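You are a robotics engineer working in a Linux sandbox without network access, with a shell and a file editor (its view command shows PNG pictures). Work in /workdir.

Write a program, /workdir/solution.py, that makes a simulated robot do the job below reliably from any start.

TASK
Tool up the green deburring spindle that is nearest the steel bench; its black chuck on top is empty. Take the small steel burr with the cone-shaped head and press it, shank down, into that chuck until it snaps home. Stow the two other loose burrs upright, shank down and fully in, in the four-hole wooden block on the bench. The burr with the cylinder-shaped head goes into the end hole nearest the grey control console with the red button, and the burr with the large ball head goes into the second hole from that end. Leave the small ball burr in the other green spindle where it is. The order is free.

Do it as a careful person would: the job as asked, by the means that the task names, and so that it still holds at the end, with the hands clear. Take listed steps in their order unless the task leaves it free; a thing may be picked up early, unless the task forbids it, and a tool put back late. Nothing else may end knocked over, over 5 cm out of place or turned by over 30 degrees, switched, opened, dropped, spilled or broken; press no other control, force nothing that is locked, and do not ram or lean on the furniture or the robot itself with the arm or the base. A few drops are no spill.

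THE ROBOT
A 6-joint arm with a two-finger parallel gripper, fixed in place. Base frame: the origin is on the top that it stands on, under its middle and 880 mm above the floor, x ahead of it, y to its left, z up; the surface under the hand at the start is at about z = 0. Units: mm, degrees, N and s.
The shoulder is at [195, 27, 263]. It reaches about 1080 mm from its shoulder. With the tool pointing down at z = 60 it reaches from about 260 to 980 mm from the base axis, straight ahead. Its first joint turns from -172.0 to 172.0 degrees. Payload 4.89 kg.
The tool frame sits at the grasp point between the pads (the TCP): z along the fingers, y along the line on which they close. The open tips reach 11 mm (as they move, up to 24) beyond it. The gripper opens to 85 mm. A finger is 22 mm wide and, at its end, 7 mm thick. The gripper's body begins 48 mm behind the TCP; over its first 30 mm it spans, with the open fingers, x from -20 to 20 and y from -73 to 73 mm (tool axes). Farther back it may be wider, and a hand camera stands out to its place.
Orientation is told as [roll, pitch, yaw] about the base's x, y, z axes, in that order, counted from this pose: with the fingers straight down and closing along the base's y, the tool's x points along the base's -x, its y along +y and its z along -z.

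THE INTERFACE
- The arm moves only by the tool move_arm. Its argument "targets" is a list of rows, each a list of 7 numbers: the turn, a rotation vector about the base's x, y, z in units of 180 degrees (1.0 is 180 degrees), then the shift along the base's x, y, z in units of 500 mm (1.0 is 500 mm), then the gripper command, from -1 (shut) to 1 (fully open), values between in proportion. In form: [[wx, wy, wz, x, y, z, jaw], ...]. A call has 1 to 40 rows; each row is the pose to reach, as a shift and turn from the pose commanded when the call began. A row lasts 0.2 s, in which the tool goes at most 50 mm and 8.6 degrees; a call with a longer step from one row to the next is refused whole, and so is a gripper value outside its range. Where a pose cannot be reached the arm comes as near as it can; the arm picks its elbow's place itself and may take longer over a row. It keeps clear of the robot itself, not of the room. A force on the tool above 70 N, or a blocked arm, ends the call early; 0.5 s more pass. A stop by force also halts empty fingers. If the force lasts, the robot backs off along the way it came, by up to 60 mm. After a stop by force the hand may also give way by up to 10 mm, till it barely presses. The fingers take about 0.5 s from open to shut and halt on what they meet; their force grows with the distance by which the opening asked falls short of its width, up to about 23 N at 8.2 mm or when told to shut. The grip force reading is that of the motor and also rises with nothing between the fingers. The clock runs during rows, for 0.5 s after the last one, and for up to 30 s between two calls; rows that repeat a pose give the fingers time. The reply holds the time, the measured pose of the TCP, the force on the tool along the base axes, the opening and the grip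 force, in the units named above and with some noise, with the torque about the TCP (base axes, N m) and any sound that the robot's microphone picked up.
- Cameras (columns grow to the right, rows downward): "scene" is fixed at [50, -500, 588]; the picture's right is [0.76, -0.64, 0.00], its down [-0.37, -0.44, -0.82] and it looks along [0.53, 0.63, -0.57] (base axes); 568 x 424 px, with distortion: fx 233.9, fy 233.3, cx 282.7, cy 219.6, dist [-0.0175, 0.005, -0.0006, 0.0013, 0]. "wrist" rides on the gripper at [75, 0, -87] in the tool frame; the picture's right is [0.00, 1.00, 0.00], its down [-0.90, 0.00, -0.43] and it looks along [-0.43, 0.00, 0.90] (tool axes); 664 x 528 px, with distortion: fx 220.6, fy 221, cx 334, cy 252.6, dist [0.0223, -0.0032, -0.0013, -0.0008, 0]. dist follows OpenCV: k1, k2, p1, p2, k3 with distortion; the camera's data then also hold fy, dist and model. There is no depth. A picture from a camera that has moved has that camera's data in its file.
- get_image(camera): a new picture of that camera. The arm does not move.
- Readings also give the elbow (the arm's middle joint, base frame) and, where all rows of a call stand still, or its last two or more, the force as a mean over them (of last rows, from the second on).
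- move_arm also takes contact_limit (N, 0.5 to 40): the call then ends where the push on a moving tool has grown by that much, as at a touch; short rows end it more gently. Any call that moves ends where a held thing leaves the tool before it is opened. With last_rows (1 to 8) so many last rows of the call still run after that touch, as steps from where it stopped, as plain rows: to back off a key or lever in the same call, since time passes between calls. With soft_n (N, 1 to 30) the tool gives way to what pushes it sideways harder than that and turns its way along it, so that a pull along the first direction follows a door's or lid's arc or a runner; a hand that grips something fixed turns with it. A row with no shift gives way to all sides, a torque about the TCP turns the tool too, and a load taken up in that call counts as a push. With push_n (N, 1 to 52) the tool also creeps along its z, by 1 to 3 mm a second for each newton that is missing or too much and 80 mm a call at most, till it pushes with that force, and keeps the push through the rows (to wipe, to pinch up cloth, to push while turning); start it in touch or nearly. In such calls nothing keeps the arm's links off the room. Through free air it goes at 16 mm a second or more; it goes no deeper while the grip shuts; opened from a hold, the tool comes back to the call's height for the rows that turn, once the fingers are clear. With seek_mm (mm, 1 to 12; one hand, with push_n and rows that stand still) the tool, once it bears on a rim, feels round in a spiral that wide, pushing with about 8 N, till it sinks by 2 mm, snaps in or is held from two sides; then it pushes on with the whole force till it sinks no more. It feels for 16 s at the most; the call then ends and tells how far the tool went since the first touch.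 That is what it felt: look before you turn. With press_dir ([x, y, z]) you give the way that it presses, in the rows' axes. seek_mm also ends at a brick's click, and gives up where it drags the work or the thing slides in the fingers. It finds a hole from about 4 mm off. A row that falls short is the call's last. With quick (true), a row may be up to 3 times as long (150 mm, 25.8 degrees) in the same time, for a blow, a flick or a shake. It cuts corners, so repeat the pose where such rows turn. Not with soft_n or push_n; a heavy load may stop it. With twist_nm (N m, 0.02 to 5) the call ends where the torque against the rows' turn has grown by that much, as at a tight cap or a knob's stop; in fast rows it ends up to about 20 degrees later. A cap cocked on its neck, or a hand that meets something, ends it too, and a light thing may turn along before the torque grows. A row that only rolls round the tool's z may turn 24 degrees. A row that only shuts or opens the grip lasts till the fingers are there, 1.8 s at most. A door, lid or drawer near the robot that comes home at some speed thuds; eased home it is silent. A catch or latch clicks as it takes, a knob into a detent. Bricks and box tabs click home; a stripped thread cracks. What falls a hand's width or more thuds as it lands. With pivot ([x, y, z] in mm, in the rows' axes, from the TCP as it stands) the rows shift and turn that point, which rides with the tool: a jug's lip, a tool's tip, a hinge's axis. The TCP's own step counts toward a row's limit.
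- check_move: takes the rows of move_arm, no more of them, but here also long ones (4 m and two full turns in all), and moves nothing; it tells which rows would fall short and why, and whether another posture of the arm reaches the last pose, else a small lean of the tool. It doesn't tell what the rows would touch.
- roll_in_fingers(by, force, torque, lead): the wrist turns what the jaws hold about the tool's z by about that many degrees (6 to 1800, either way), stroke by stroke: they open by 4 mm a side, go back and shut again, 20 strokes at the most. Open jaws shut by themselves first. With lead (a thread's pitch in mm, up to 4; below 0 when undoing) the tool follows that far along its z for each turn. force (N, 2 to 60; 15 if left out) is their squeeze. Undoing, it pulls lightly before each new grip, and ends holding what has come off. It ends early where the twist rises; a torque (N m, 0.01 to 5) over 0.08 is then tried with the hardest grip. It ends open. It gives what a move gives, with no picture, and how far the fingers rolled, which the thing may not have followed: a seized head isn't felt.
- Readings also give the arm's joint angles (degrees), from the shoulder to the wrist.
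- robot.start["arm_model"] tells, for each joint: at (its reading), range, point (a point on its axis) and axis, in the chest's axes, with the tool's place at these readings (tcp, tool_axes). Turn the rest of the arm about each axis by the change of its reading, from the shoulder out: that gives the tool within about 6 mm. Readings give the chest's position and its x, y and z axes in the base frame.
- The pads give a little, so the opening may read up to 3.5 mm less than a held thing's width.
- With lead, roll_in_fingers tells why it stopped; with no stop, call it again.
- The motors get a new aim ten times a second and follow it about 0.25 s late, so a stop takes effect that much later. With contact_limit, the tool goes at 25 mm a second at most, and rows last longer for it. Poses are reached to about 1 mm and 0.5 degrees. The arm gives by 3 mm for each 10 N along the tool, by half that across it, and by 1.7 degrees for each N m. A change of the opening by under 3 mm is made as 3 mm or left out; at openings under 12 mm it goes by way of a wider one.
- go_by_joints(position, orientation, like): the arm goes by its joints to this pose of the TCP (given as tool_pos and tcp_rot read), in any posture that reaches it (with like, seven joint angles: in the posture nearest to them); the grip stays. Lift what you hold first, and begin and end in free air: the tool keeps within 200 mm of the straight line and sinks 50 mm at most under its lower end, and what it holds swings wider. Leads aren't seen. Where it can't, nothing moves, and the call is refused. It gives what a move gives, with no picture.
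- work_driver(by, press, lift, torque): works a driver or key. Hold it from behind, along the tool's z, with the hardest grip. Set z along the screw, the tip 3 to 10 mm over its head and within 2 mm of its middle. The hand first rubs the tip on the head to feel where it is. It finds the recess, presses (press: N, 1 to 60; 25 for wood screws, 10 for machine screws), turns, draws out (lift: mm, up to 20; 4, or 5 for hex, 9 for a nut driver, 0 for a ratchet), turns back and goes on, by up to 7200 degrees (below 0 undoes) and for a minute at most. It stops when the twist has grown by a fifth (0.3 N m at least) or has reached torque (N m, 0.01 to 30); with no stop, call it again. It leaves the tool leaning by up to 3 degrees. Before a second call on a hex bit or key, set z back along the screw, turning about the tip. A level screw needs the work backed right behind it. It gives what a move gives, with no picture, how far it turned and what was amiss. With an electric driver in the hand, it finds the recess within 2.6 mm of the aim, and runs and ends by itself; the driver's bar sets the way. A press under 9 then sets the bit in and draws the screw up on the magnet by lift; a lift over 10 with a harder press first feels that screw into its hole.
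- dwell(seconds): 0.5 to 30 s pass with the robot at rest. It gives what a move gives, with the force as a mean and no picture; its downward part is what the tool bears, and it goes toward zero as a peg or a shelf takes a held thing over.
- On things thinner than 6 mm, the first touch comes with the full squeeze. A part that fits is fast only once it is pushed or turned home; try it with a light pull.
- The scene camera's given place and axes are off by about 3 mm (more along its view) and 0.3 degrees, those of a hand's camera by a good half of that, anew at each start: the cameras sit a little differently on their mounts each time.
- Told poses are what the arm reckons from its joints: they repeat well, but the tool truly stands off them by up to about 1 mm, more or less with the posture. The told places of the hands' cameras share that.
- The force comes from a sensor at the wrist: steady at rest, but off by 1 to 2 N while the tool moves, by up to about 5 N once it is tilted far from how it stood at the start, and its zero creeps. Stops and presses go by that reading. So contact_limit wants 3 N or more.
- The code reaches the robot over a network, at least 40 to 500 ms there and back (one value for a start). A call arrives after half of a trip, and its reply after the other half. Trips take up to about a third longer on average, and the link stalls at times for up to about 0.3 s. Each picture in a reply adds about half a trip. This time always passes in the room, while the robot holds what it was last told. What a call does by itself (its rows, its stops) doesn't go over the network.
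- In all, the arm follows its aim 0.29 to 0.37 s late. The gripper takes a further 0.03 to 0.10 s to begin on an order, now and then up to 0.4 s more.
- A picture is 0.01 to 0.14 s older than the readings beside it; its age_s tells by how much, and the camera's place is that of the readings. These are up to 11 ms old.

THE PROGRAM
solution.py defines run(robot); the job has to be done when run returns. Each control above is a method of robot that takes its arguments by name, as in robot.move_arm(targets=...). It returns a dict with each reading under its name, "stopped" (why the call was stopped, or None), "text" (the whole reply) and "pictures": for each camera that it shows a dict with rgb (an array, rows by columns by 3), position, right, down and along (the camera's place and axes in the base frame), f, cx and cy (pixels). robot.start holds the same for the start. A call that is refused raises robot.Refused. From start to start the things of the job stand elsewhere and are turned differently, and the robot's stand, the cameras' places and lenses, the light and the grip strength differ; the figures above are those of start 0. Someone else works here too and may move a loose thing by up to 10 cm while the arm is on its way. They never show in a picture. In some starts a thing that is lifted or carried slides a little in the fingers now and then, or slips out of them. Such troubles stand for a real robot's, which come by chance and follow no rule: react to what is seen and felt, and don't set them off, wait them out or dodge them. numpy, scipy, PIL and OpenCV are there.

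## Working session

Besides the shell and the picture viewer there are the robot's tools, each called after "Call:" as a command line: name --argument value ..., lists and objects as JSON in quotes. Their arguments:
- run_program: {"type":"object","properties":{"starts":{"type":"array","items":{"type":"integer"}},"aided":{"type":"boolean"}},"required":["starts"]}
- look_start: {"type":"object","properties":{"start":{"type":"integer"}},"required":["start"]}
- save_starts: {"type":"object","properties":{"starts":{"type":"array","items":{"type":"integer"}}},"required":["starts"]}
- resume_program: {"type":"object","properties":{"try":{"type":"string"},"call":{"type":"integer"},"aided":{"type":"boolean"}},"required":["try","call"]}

Start 0 reads:
time: 0.0
tool_pos: [276.6, -404.8, 416.9]
tcp_rot: [-0.1, 0.0, 0.0]
wrist_force: [0.0, 0.0, 0.0]
wrist_torque: [0.0, 0.0, 0.0]
gripper_width: 85.1
gripper_force: 0.1
joint angles: [-78.8, -7.1, 0.0, 100.9, 93.9, 90.0, -78.8]
elbow: [57.0, 52.9, 685.1]
chest position: [-0.1, -0.0, 263.0]
chest axes: [[1.0, 0.0, 0.0], [0.0, 1.0, 0.0], [0.0, 0.0, 1.0]]
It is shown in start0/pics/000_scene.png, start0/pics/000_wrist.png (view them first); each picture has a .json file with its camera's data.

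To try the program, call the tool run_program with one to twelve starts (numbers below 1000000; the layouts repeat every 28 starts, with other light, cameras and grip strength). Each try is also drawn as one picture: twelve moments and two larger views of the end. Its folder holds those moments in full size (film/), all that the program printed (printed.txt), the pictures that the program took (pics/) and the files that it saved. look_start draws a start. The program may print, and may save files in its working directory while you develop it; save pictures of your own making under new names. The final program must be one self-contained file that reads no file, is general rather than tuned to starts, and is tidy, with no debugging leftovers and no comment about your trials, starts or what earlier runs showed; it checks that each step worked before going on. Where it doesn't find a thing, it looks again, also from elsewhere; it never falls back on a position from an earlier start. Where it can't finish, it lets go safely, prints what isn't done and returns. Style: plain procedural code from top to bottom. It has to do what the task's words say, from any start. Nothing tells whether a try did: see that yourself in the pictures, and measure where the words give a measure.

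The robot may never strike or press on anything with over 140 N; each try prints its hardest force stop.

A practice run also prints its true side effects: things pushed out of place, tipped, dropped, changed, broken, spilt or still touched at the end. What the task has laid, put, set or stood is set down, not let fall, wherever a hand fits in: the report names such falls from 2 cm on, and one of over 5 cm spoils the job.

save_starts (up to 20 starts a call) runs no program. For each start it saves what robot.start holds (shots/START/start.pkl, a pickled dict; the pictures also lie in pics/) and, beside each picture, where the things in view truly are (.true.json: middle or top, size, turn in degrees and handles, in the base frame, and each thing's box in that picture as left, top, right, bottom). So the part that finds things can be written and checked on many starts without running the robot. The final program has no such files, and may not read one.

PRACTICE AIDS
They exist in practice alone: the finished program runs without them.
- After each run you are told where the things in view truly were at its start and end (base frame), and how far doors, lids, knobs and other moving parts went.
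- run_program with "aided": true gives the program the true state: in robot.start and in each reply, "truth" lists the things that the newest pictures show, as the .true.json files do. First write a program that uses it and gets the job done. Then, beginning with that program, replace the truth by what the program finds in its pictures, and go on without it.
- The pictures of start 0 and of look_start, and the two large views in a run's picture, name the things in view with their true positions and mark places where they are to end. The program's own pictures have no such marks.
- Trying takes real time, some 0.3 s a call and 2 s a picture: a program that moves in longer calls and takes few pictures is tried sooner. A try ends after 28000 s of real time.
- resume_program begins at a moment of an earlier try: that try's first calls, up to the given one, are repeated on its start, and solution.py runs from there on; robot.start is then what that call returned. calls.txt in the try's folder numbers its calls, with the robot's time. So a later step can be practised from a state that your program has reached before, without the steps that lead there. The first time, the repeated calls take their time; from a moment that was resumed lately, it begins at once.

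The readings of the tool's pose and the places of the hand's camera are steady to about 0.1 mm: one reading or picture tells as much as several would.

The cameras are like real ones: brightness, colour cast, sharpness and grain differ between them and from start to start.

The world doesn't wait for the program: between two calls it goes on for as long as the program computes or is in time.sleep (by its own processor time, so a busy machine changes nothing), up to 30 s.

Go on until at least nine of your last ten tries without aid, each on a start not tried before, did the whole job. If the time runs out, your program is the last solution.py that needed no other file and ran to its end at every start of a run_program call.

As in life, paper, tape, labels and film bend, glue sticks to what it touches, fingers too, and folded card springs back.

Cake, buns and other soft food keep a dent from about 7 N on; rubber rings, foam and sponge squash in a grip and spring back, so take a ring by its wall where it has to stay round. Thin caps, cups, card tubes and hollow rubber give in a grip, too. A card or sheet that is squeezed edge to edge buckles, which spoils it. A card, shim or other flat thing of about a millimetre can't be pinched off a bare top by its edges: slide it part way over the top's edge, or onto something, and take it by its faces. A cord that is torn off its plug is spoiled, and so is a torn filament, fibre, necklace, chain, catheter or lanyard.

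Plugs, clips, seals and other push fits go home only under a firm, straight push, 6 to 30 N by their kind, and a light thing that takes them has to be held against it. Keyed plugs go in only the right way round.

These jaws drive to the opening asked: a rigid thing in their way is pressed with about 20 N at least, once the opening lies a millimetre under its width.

```bash
cd /workdir; ls -laR . | head -50; cat start0/pics/*.json; nproc; python3 -c "import cv2, numpy, scipy; print(cv2.__version__, numpy.__version__, scipy.__version__)"
```

```text
.:
total 16
drwxr-xr-x  4 agent agent 4096 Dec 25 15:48 .
drwxr-xr-x 22 root  root  4096 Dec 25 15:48 ..
drwxr-xr-x  2 agent agent 4096 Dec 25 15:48 pics
drwxr-xr-x  3 agent agent 4096 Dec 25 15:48 start0

./pics:
total 8
drwxr-xr-x 2 agent agent 4096 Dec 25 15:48 .
drwxr-xr-x 4 agent agent 4096 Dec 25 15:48 ..

./start0:
total 12
drwxr-xr-x 3 agent agent 4096 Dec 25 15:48 .
drwxr-xr-x 4 agent agent 4096 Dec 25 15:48 ..
drwxr-xr-x 2 agent agent 4096 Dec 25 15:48 pics

./start0/pics:
total 860
drwxr-xr-x 2 agent agent   4096 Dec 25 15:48 .
drwxr-xr-x 3 agent agent   4096 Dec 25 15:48 ..
-rw-r--r-- 1 agent agent    272 Jan  1  1970 000_scene.json
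-rw-r--r-- 1 agent agent 389645 Jan  1  1970 000_scene.png
-rw-r--r-- 1 agent agent    275 Jan  1  1970 000_wrist.json
-rw-r--r-- 1 agent agent 467446 Jan  1  1970 000_wrist.png
{"position": [50.0, -500.0, 588.0], "right": [0.7645, -0.6447, 0.0], "down": [-0.3685, -0.437, -0.8205], "along": [0.5289, 0.6272, -0.5717], "f": 233.9, "cx": 282.7, "cy": 219.6, "fy": 233.3, "dist": [-0.0175, 0.005, -0.0006, 0.0013, 0], "model": "radial", "age_s": 0.086}{"position": [201.5, -404.9, 504.6], "right": [0.0003, 1.0, -0.0001], "down": [0.9025, -0.0003, 0.4306], "along": [0.4306, -0.0002, -0.9025], "f": 220.6, "cx": 334.0, "cy": 252.6, "fy": 221.0, "dist": [0.0223, -0.0032, -0.0013, -0.0008, 0], "model": "radial", "age_s": 0.077}2
4.12.0 2.3.5 1.16.1
```

View /workdir/start0/pics/000_scene.png

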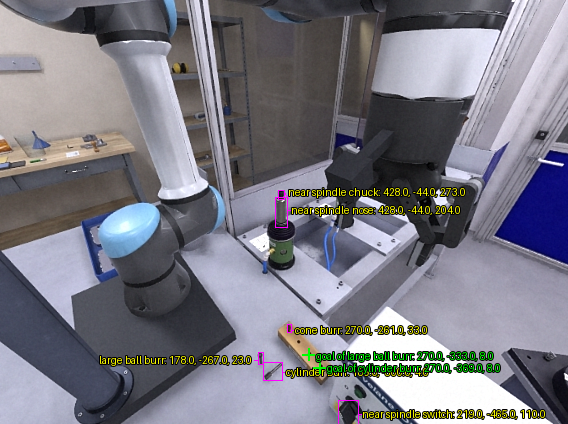

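View /workdir/start0/pics/000_wrist.png

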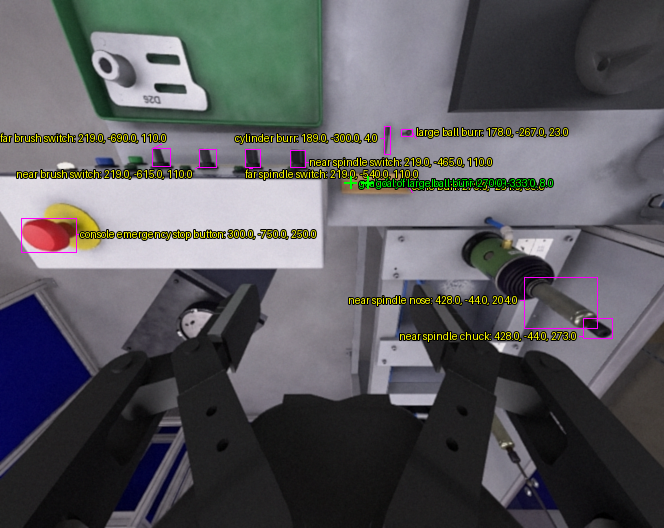

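Call:
save_starts --starts '[0,1,2,3,4,5,6,7,8,9,10,11,12,13,14,15,16,17,18,19]'

```text
shots/0: start.pkl, pics/000_scene.true.json, pics/000_wrist.true.json
shots/1: start.pkl, pics/000_scene.true.json, pics/000_wrist.true.json
shots/2: start.pkl, pics/000_scene.true.json, pics/000_wrist.true.json
shots/3: start.pkl, pics/000_scene.true.json, pics/000_wrist.true.json
shots/4: start.pkl, pics/000_scene.true.json, pics/000_wrist.true.json
shots/5: start.pkl, pics/000_scene.true.json, pics/000_wrist.true.json
shots/6: start.pkl, pics/000_scene.true.json, pics/000_wrist.true.json
shots/7: start.pkl, pics/000_scene.true.json, pics/000_wrist.true.json
shots/8: start.pkl, pics/000_scene.true.json, pics/000_wrist.true.json
shots/9: start.pkl, pics/000_scene.true.json, pics/000_wrist.true.json
shots/10: start.pkl, pics/000_scene.true.json, pics/000_wrist.true.json
shots/11: start.pkl, pics/000_scene.true.json, pics/000_wrist.true.json
shots/12: start.pkl, pics/000_scene.true.json, pics/000_wrist.true.json
shots/13: start.pkl, pics/000_scene.true.json, pics/000_wrist.true.json
shots/14: start.pkl, pics/000_scene.true.json, pics/000_wrist.true.json
shots/15: start.pkl, pics/000_scene.true.json, pics/000_wrist.true.json
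shots/16: start.pkl, pics/000_scene.true.json, pics/000_wrist.true.json
shots/17: start.pkl, pics/000_scene.true.json, pics/000_wrist.true.json
shots/18: start.pkl, pics/000_scene.true.json, pics/000_wrist.true.json
shots/19: start.pkl, pics/000_scene.true.json, pics/000_wrist.true.json
```

Call:
look_start --start 1

```text
time: 0.0
tool_pos: [552.6, 183.6, 418.3]
tcp_rot: [0.0, -0.1, 0.0]
wrist_force: [0.0, 0.0, 0.0]
wrist_torque: [0.0, 0.0, 0.0]
gripper_width: 85.3
gripper_force: 0.1
joint angles: [5.7, 2.3, 0.0, 91.7, 94.1, 90.0, 5.7]
elbow: [76.2, 8.8, 687.9]
chest position: [0.1, 0.0, 263.0]
chest axes: [[1.0, 0.0, 0.0], [0.0, 1.0, 0.0], [0.0, 0.0, 1.0]]
pictures: runs/002_start1/pics/000_scene.png, runs/002_start1/pics/000_wrist.png
```

```bash
cd /workdir; ls -R shots/0 runs; cat shots/0/pics/*.true.json; python3 -c "
import pickle
s=pickle.load(open('shots/0/start.pkl','rb'))
for k,v in s.items():
    if k=='pictures':
        for c,p in v.items(): print(c,{a:(b.shape if a=='rgb' else b) for a,b in p.items()})
    else: print(k,v)
"
```

```text
runs:
002_start1

runs/002_start1:
pics

runs/002_start1/pics:
000_scene.json
000_scene.png
000_wrist.json
000_wrist.png

shots/0:
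pics
start.pkl

shots/0/pics:
000_scene.json
000_scene.png
000_scene.true.json
000_wrist.json
000_wrist.png
000_wrist.true.json
{"time_s": 0.0, "things": [{"name": "near spindle chuck", "centre": [428.0, -44.0, 273.0], "moves": "turns", "axis": [0.0, 0.0, 1.0], "pivot": [428.0, -44.0, 282.0], "now": 0.0, "shut_open": [0.0, 360.0], "box": [278, 190, 284, 199]}, {"name": "cylinder burr", "centre": [189.0, -300.0, 4.0], "size": [10.0, 10.0, 48.0], "yaw": -90.0, "tilt": 87, "foot_top_z": [-2.0, 10.0], "box": [263, 362, 282, 380]}, {"name": "fourth burr hole", "top": [270.0, -369.0, 8.0], "size": [8.0, 8.0], "yaw": -90.0}, {"name": "large ball burr", "centre": [178.0, -267.0, 23.0], "size": [11.0, 11.0, 45.0], "yaw": 109.0, "tilt": 0, "foot_top_z": [0.0, 45.0], "box": [258, 352, 263, 364]}, {"name": "third burr hole", "top": [270.0, -333.0, 8.0], "size": [8.0, 8.0], "yaw": -90.0}, {"name": "near spindle switch", "centre": [219.0, -465.0, 110.0], "handles": [[214.0, -465.0, 110.0]], "moves": "turns", "axis": [1.0, 0.0, 0.0], "pivot": [235.0, -465.0, 110.0], "now": 0.0, "shut_open": [0.0, 80.0], "box": [338, 400, 358, 428]}, {"name": "far spindle switch", "centre": [219.0, -540.0, 110.0], "handles": [[214.0, -540.0, 110.0]], "moves": "turns", "axis": [1.0, 0.0, 0.0], "pivot": [235.0, -540.0, 110.0], "now": 0.0, "shut_open": [0.0, 80.0]}, {"name": "near brush switch", "centre": [219.0, -615.0, 110.0], "handles": [[214.0, -615.0, 110.0]], "moves": "turns", "axis": [1.0, 0.0, 0.0], "pivot": [235.0, -615.0, 110.0], "now": 0.0, "shut_open": [0.0, 80.0]}, {"name": "console emergency stop button", "centre": [300.0, -750.0, 250.0], "handles": [[300.0, -750.0, 255.0]], "moves": "slides", "axis": [0.0, 0.0, -1.0], "now": 0.0, "shut_open": [0.0, 6.0]}, {"name": "cone burr", "centre": [270.0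, -261.0, 33.0], "size": [11.0, 11.0, 50.0], "yaw": -90.0, "tilt": 0, "foot_top_z": [8.0, 58.0], "box": [287, 324, 291, 332]}, {"name": "far brush switch", "centre": [219.0, -690.0, 110.0], "handles": [[214.0, -690.0, 110.0]], "moves": "turns", "axis": [1.0, 0.0, 0.0], "pivot": [235.0, -690.0, 110.0], "now": 0.0, "shut_open": [0.0, 80.0]}, {"name": "near spindle nose", "centre": [428.0, -44.0, 204.0], "moves": "turns", "axis": [1.0, 0.0, 0.0], "pivot": [428.0, -44.0, 145.0], "now": 0.0, "shut_open": [-4.0, 4.0], "box": [275, 197, 287, 227]}]}{"time_s": 0.0, "things": [{"name": "near spindle chuck", "centre": [428.0, -44.0, 273.0], "moves": "turns", "axis": [0.0, 0.0, 1.0], "pivot": [428.0, -44.0, 282.0], "now": 0.0, "shut_open": [0.0, 360.0], "box": [583, 318, 612, 338]}, {"name": "cylinder burr", "centre": [189.0, -300.0, 4.0], "size": [10.0, 10.0, 48.0], "yaw": -90.0, "tilt": 87, "foot_top_z": [-2.0, 10.0], "box": [384, 126, 390, 154]}, {"name": "fourth burr hole", "top": [270.0, -369.0, 8.0], "size": [8.0, 8.0], "yaw": -90.0}, {"name": "large ball burr", "centre": [178.0, -267.0, 23.0], "size": [11.0, 11.0, 45.0], "yaw": 109.0, "tilt": 0, "foot_top_z": [0.0, 45.0], "box": [401, 129, 412, 136]}, {"name": "third burr hole", "top": [270.0, -333.0, 8.0], "size": [8.0, 8.0], "yaw": -90.0}, {"name": "near spindle switch", "centre": [219.0, -465.0, 110.0], "handles": [[214.0, -465.0, 110.0]], "moves": "turns", "axis": [1.0, 0.0, 0.0], "pivot": [235.0, -465.0, 110.0], "now": 0.0, "shut_open": [0.0, 80.0], "box": [290, 150, 305, 167]}, {"name": "far spindle switch", "centre": [219.0, -540.0, 110.0], "handles": [[214.0, -540.0, 110.0]], "moves": "turns", "axis": [1.0, 0.0, 0.0], "pivot": [235.0, -540.0, 110.0], "now": 0.0, "shut_open": [0.0, 80.0], "box": [245, 149, 260, 167]},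 {"name": "near brush switch", "centre": [219.0, -615.0, 110.0], "handles": [[214.0, -615.0, 110.0]], "moves": "turns", "axis": [1.0, 0.0, 0.0], "pivot": [235.0, -615.0, 110.0], "now": 0.0, "shut_open": [0.0, 80.0], "box": [199, 149, 216, 167]}, {"name": "console emergency stop button", "centre": [300.0, -750.0, 250.0], "handles": [[300.0, -750.0, 255.0]], "moves": "slides", "axis": [0.0, 0.0, -1.0], "now": 0.0, "shut_open": [0.0, 6.0], "box": [21, 218, 76, 252]}, {"name": "cone burr", "centre": [270.0, -261.0, 33.0], "size": [11.0, 11.0, 50.0], "yaw": -90.0, "tilt": 0, "foot_top_z": [8.0, 58.0], "box": [402, 182, 408, 187]}, {"name": "far brush switch", "centre": [219.0, -690.0, 110.0], "handles": [[214.0, -690.0, 110.0]], "moves": "turns", "axis": [1.0, 0.0, 0.0], "pivot": [235.0, -690.0, 110.0], "now": 0.0, "shut_open": [0.0, 80.0], "box": [152, 148, 170, 166]}, {"name": "near spindle nose", "centre": [428.0, -44.0, 204.0], "moves": "turns", "axis": [1.0, 0.0, 0.0], "pivot": [428.0, -44.0, 145.0], "now": 0.0, "shut_open": [-4.0, 4.0], "box": [524, 277, 597, 328]}]}stopped None
text time: 0.0
tool_pos: [276.6, -404.8, 416.9]
tcp_rot: [-0.1, 0.0, 0.0]
wrist_force: [0.0, 0.0, 0.0]
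wrist_torque: [0.0, 0.0, 0.0]
gripper_width: 85.1
gripper_force: 0.1
joint angles: [-78.8, -7.1, 0.0, 100.9, 93.9, 90.0, -78.8]
elbow: [57.0, 52.9, 685.1]
chest position: [-0.1, -0.0, 263.0]
chest axes: [[1.0, 0.0, 0.0], [0.0, 1.0, 0.0], [0.0, 0.0, 1.0]]
time 0.0
tool_pos [276.6, -404.8, 416.9]
tcp_rot [-0.1, 0.0, 0.0]
wrist_force [0.0, 0.0, 0.0]
wrist_torque [0.0, 0.0, 0.0]
gripper_width 85.1
gripper_force 0.1
joint angles [-78.8, -7.1, 0.0, 100.9, 93.9, 90.0, -78.8]
elbow [57.0, 52.9, 685.1]
chest position [-0.1, -0.0, 263.0]
chest axes [[1.0, 0.0, 0.0], [0.0, 1.0, 0.0], [0.0, 0.0, 1.0]]
scene {'position': array([  50., -500.,  588.]), 'right': array([ 0.7645, -0.6447,  0.    ]), 'down': array([-0.3685, -0.437 , -0.8205]), 'along': array([ 0.5289,  0.6272, -0.5717]), 'f': 233.9, 'cx': 282.7, 'cy': 219.6, 'fy': 233.3, 'dist': array([-0.0175,  0.005 , -0.0006,  0.0013,  0.    ]), 'model': 'radial', 'age_s': 0.086, 'rgb': (424, 568, 3)}
wrist {'position': array([ 201.5, -404.9,  504.6]), 'right': array([ 3.e-04,  1.e+00, -1.e-04]), 'down': array([ 9.025e-01, -3.000e-04,  4.306e-01]), 'along': array([ 4.306e-01, -2.000e-04, -9.025e-01]), 'f': 220.6, 'cx': 334.0, 'cy': 252.6, 'fy': 221.0, 'dist': array([ 0.0223, -0.0032, -0.0013, -0.0008,  0.    ]), 'model': 'radial', 'age_s': 0.077, 'rgb': (528, 664, 3)}
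arm_model {'at': [-78.83, -7.07, 0.0, 100.86, 93.86, 89.99, -78.84], 'range': [[-170.0, 170.0], [-95.0, 112.0], [0.0, 0.0], [2.0, 164.0], [-66.0, 273.0], [-170.0, 170.0], [-175.0, 175.0]], 'point': [[60.0, 0.0, 0.0], [195.4, 26.7, 0.0], [195.4, 26.7, 0.0], [56.7, 52.7, 421.8], [132.5, -331.1, 395.9], [257.1, -306.5, 395.9], [276.5, -404.7, 296.0]], 'axis': [[0.0, 0.0, 1.0], [0.9811, 0.1937, 0.0], [0.0, 0.0, 0.0], [0.9811, 0.1937, 0.0], [-0.9811, -0.1937, 0.0], [-0.1937, 0.9811, -0.0012], [0.0004, -0.0011, -1.0]], 'slides': [False, False, False, False, False, False, False], 'tcp': [276.6, -404.8, 153.9], 'tool_axes': [[-1.0, -0.0003, -0.0004], [-0.0003, 1.0, -0.0011], [0.0004, -0.0011, -1.0]]}
```

Call:
save_starts --starts '[20,21,22,23,24,25,26,27,28,29,30,31,32,33,34,35,36,37,38,39]'

```text
shots/20: start.pkl, pics/000_scene.true.json, pics/000_wrist.true.json
shots/21: start.pkl, pics/000_scene.true.json, pics/000_wrist.true.json
shots/22: start.pkl, pics/000_scene.true.json, pics/000_wrist.true.json
shots/23: start.pkl, pics/000_scene.true.json, pics/000_wrist.true.json
shots/24: start.pkl, pics/000_scene.true.json, pics/000_wrist.true.json
shots/25: start.pkl, pics/000_scene.true.json, pics/000_wrist.true.json
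shots/26: start.pkl, pics/000_scene.true.json, pics/000_wrist.true.json
shots/27: start.pkl, pics/000_scene.true.json, pics/000_wrist.true.json
shots/28: start.pkl, pics/000_scene.true.json, pics/000_wrist.true.json
shots/29: start.pkl, pics/000_scene.true.json, pics/000_wrist.true.json
shots/30: start.pkl, pics/000_scene.true.json, pics/000_wrist.true.json
shots/31: start.pkl, pics/000_scene.true.json, pics/000_wrist.true.json
shots/32: start.pkl, pics/000_scene.true.json, pics/000_wrist.true.json
shots/33: start.pkl, pics/000_scene.true.json, pics/000_wrist.true.json
shots/34: start.pkl, pics/000_scene.true.json, pics/000_wrist.true.json
shots/35: start.pkl, pics/000_scene.true.json, pics/000_wrist.true.json
shots/36: start.pkl, pics/000_scene.true.json, pics/000_wrist.true.json
shots/37: start.pkl, pics/000_scene.true.json, pics/000_wrist.true.json
shots/38: start.pkl, pics/000_scene.true.json, pics/000_wrist.true.json
shots/39: start.pkl, pics/000_scene.true.json, pics/000_wrist.true.json
```

View /workdir/runs/002_start1/pics/000_scene.png

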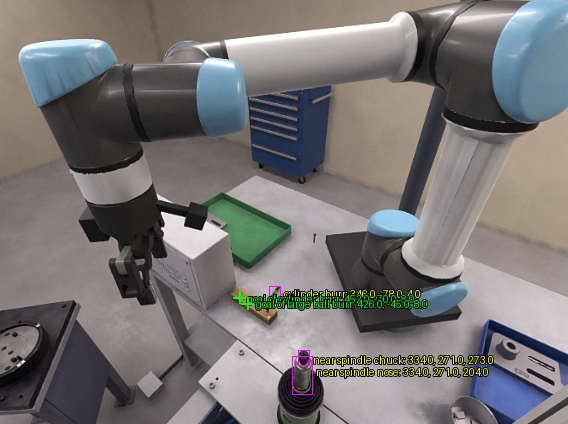

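View /workdir/runs/002_start1/pics/000_wrist.png

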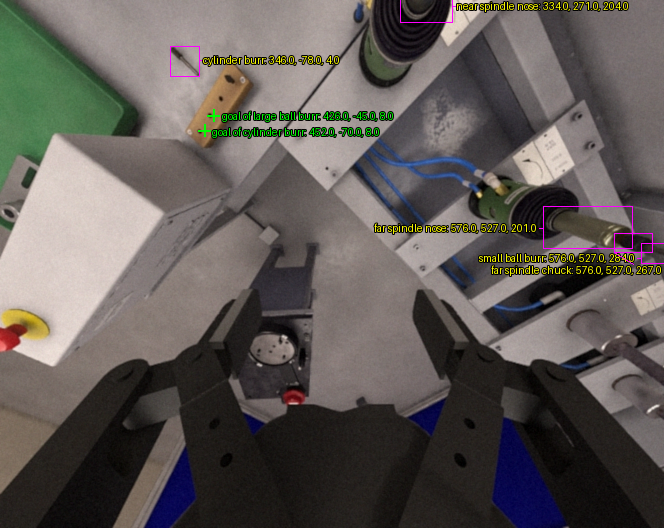

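```bash
cd /workdir; cat > tab.py <<'E'
import json,pickle,numpy as np
for s in range(40):
    T={}
    for c in ['scene','wrist']:
        for t in json.load(open(f'shots/{s}/pics/000_{c}.true.json'))['things']:
            T.setdefault(t['name'],t)
    st=pickle.load(open(f'shots/{s}/start.pkl','rb'))
    print('==',s,'tool',st['tool_pos'],st['tcp_rot'],'cam',st['scene']['position'],st['scene']['along'],st['scene']['f'],st['wrist']['f'],st['scene']['rgb'].shape,st['wrist']['rgb'].shape)
    for n,t in sorted(T.items()):
        if 'burr' in n or 'near spindle chuck' in n or 'near spindle switch' in n or 'emerg' in n or 'block' in n:
            print('   ',n,t.get('centre',t.get('top')),t.get('size',''),t.get('yaw',''),t.get('tilt',''),t.get('foot_top_z',''), t.get('axis','') if 'switch' in n else '')
E
python3 tab.py | head -330
```

```text
Traceback (most recent call last):
  File "/workdir/tab.py", line 8, in <module>
    print('==',s,'tool',st['tool_pos'],st['tcp_rot'],'cam',st['scene']['position'],st['scene']['along'],st['scene']['f'],st['wrist']['f'],st['scene']['rgb'].shape,st['wrist']['rgb'].shape)
                                                           ~~^^^^^^^^^
KeyError: 'scene'
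```

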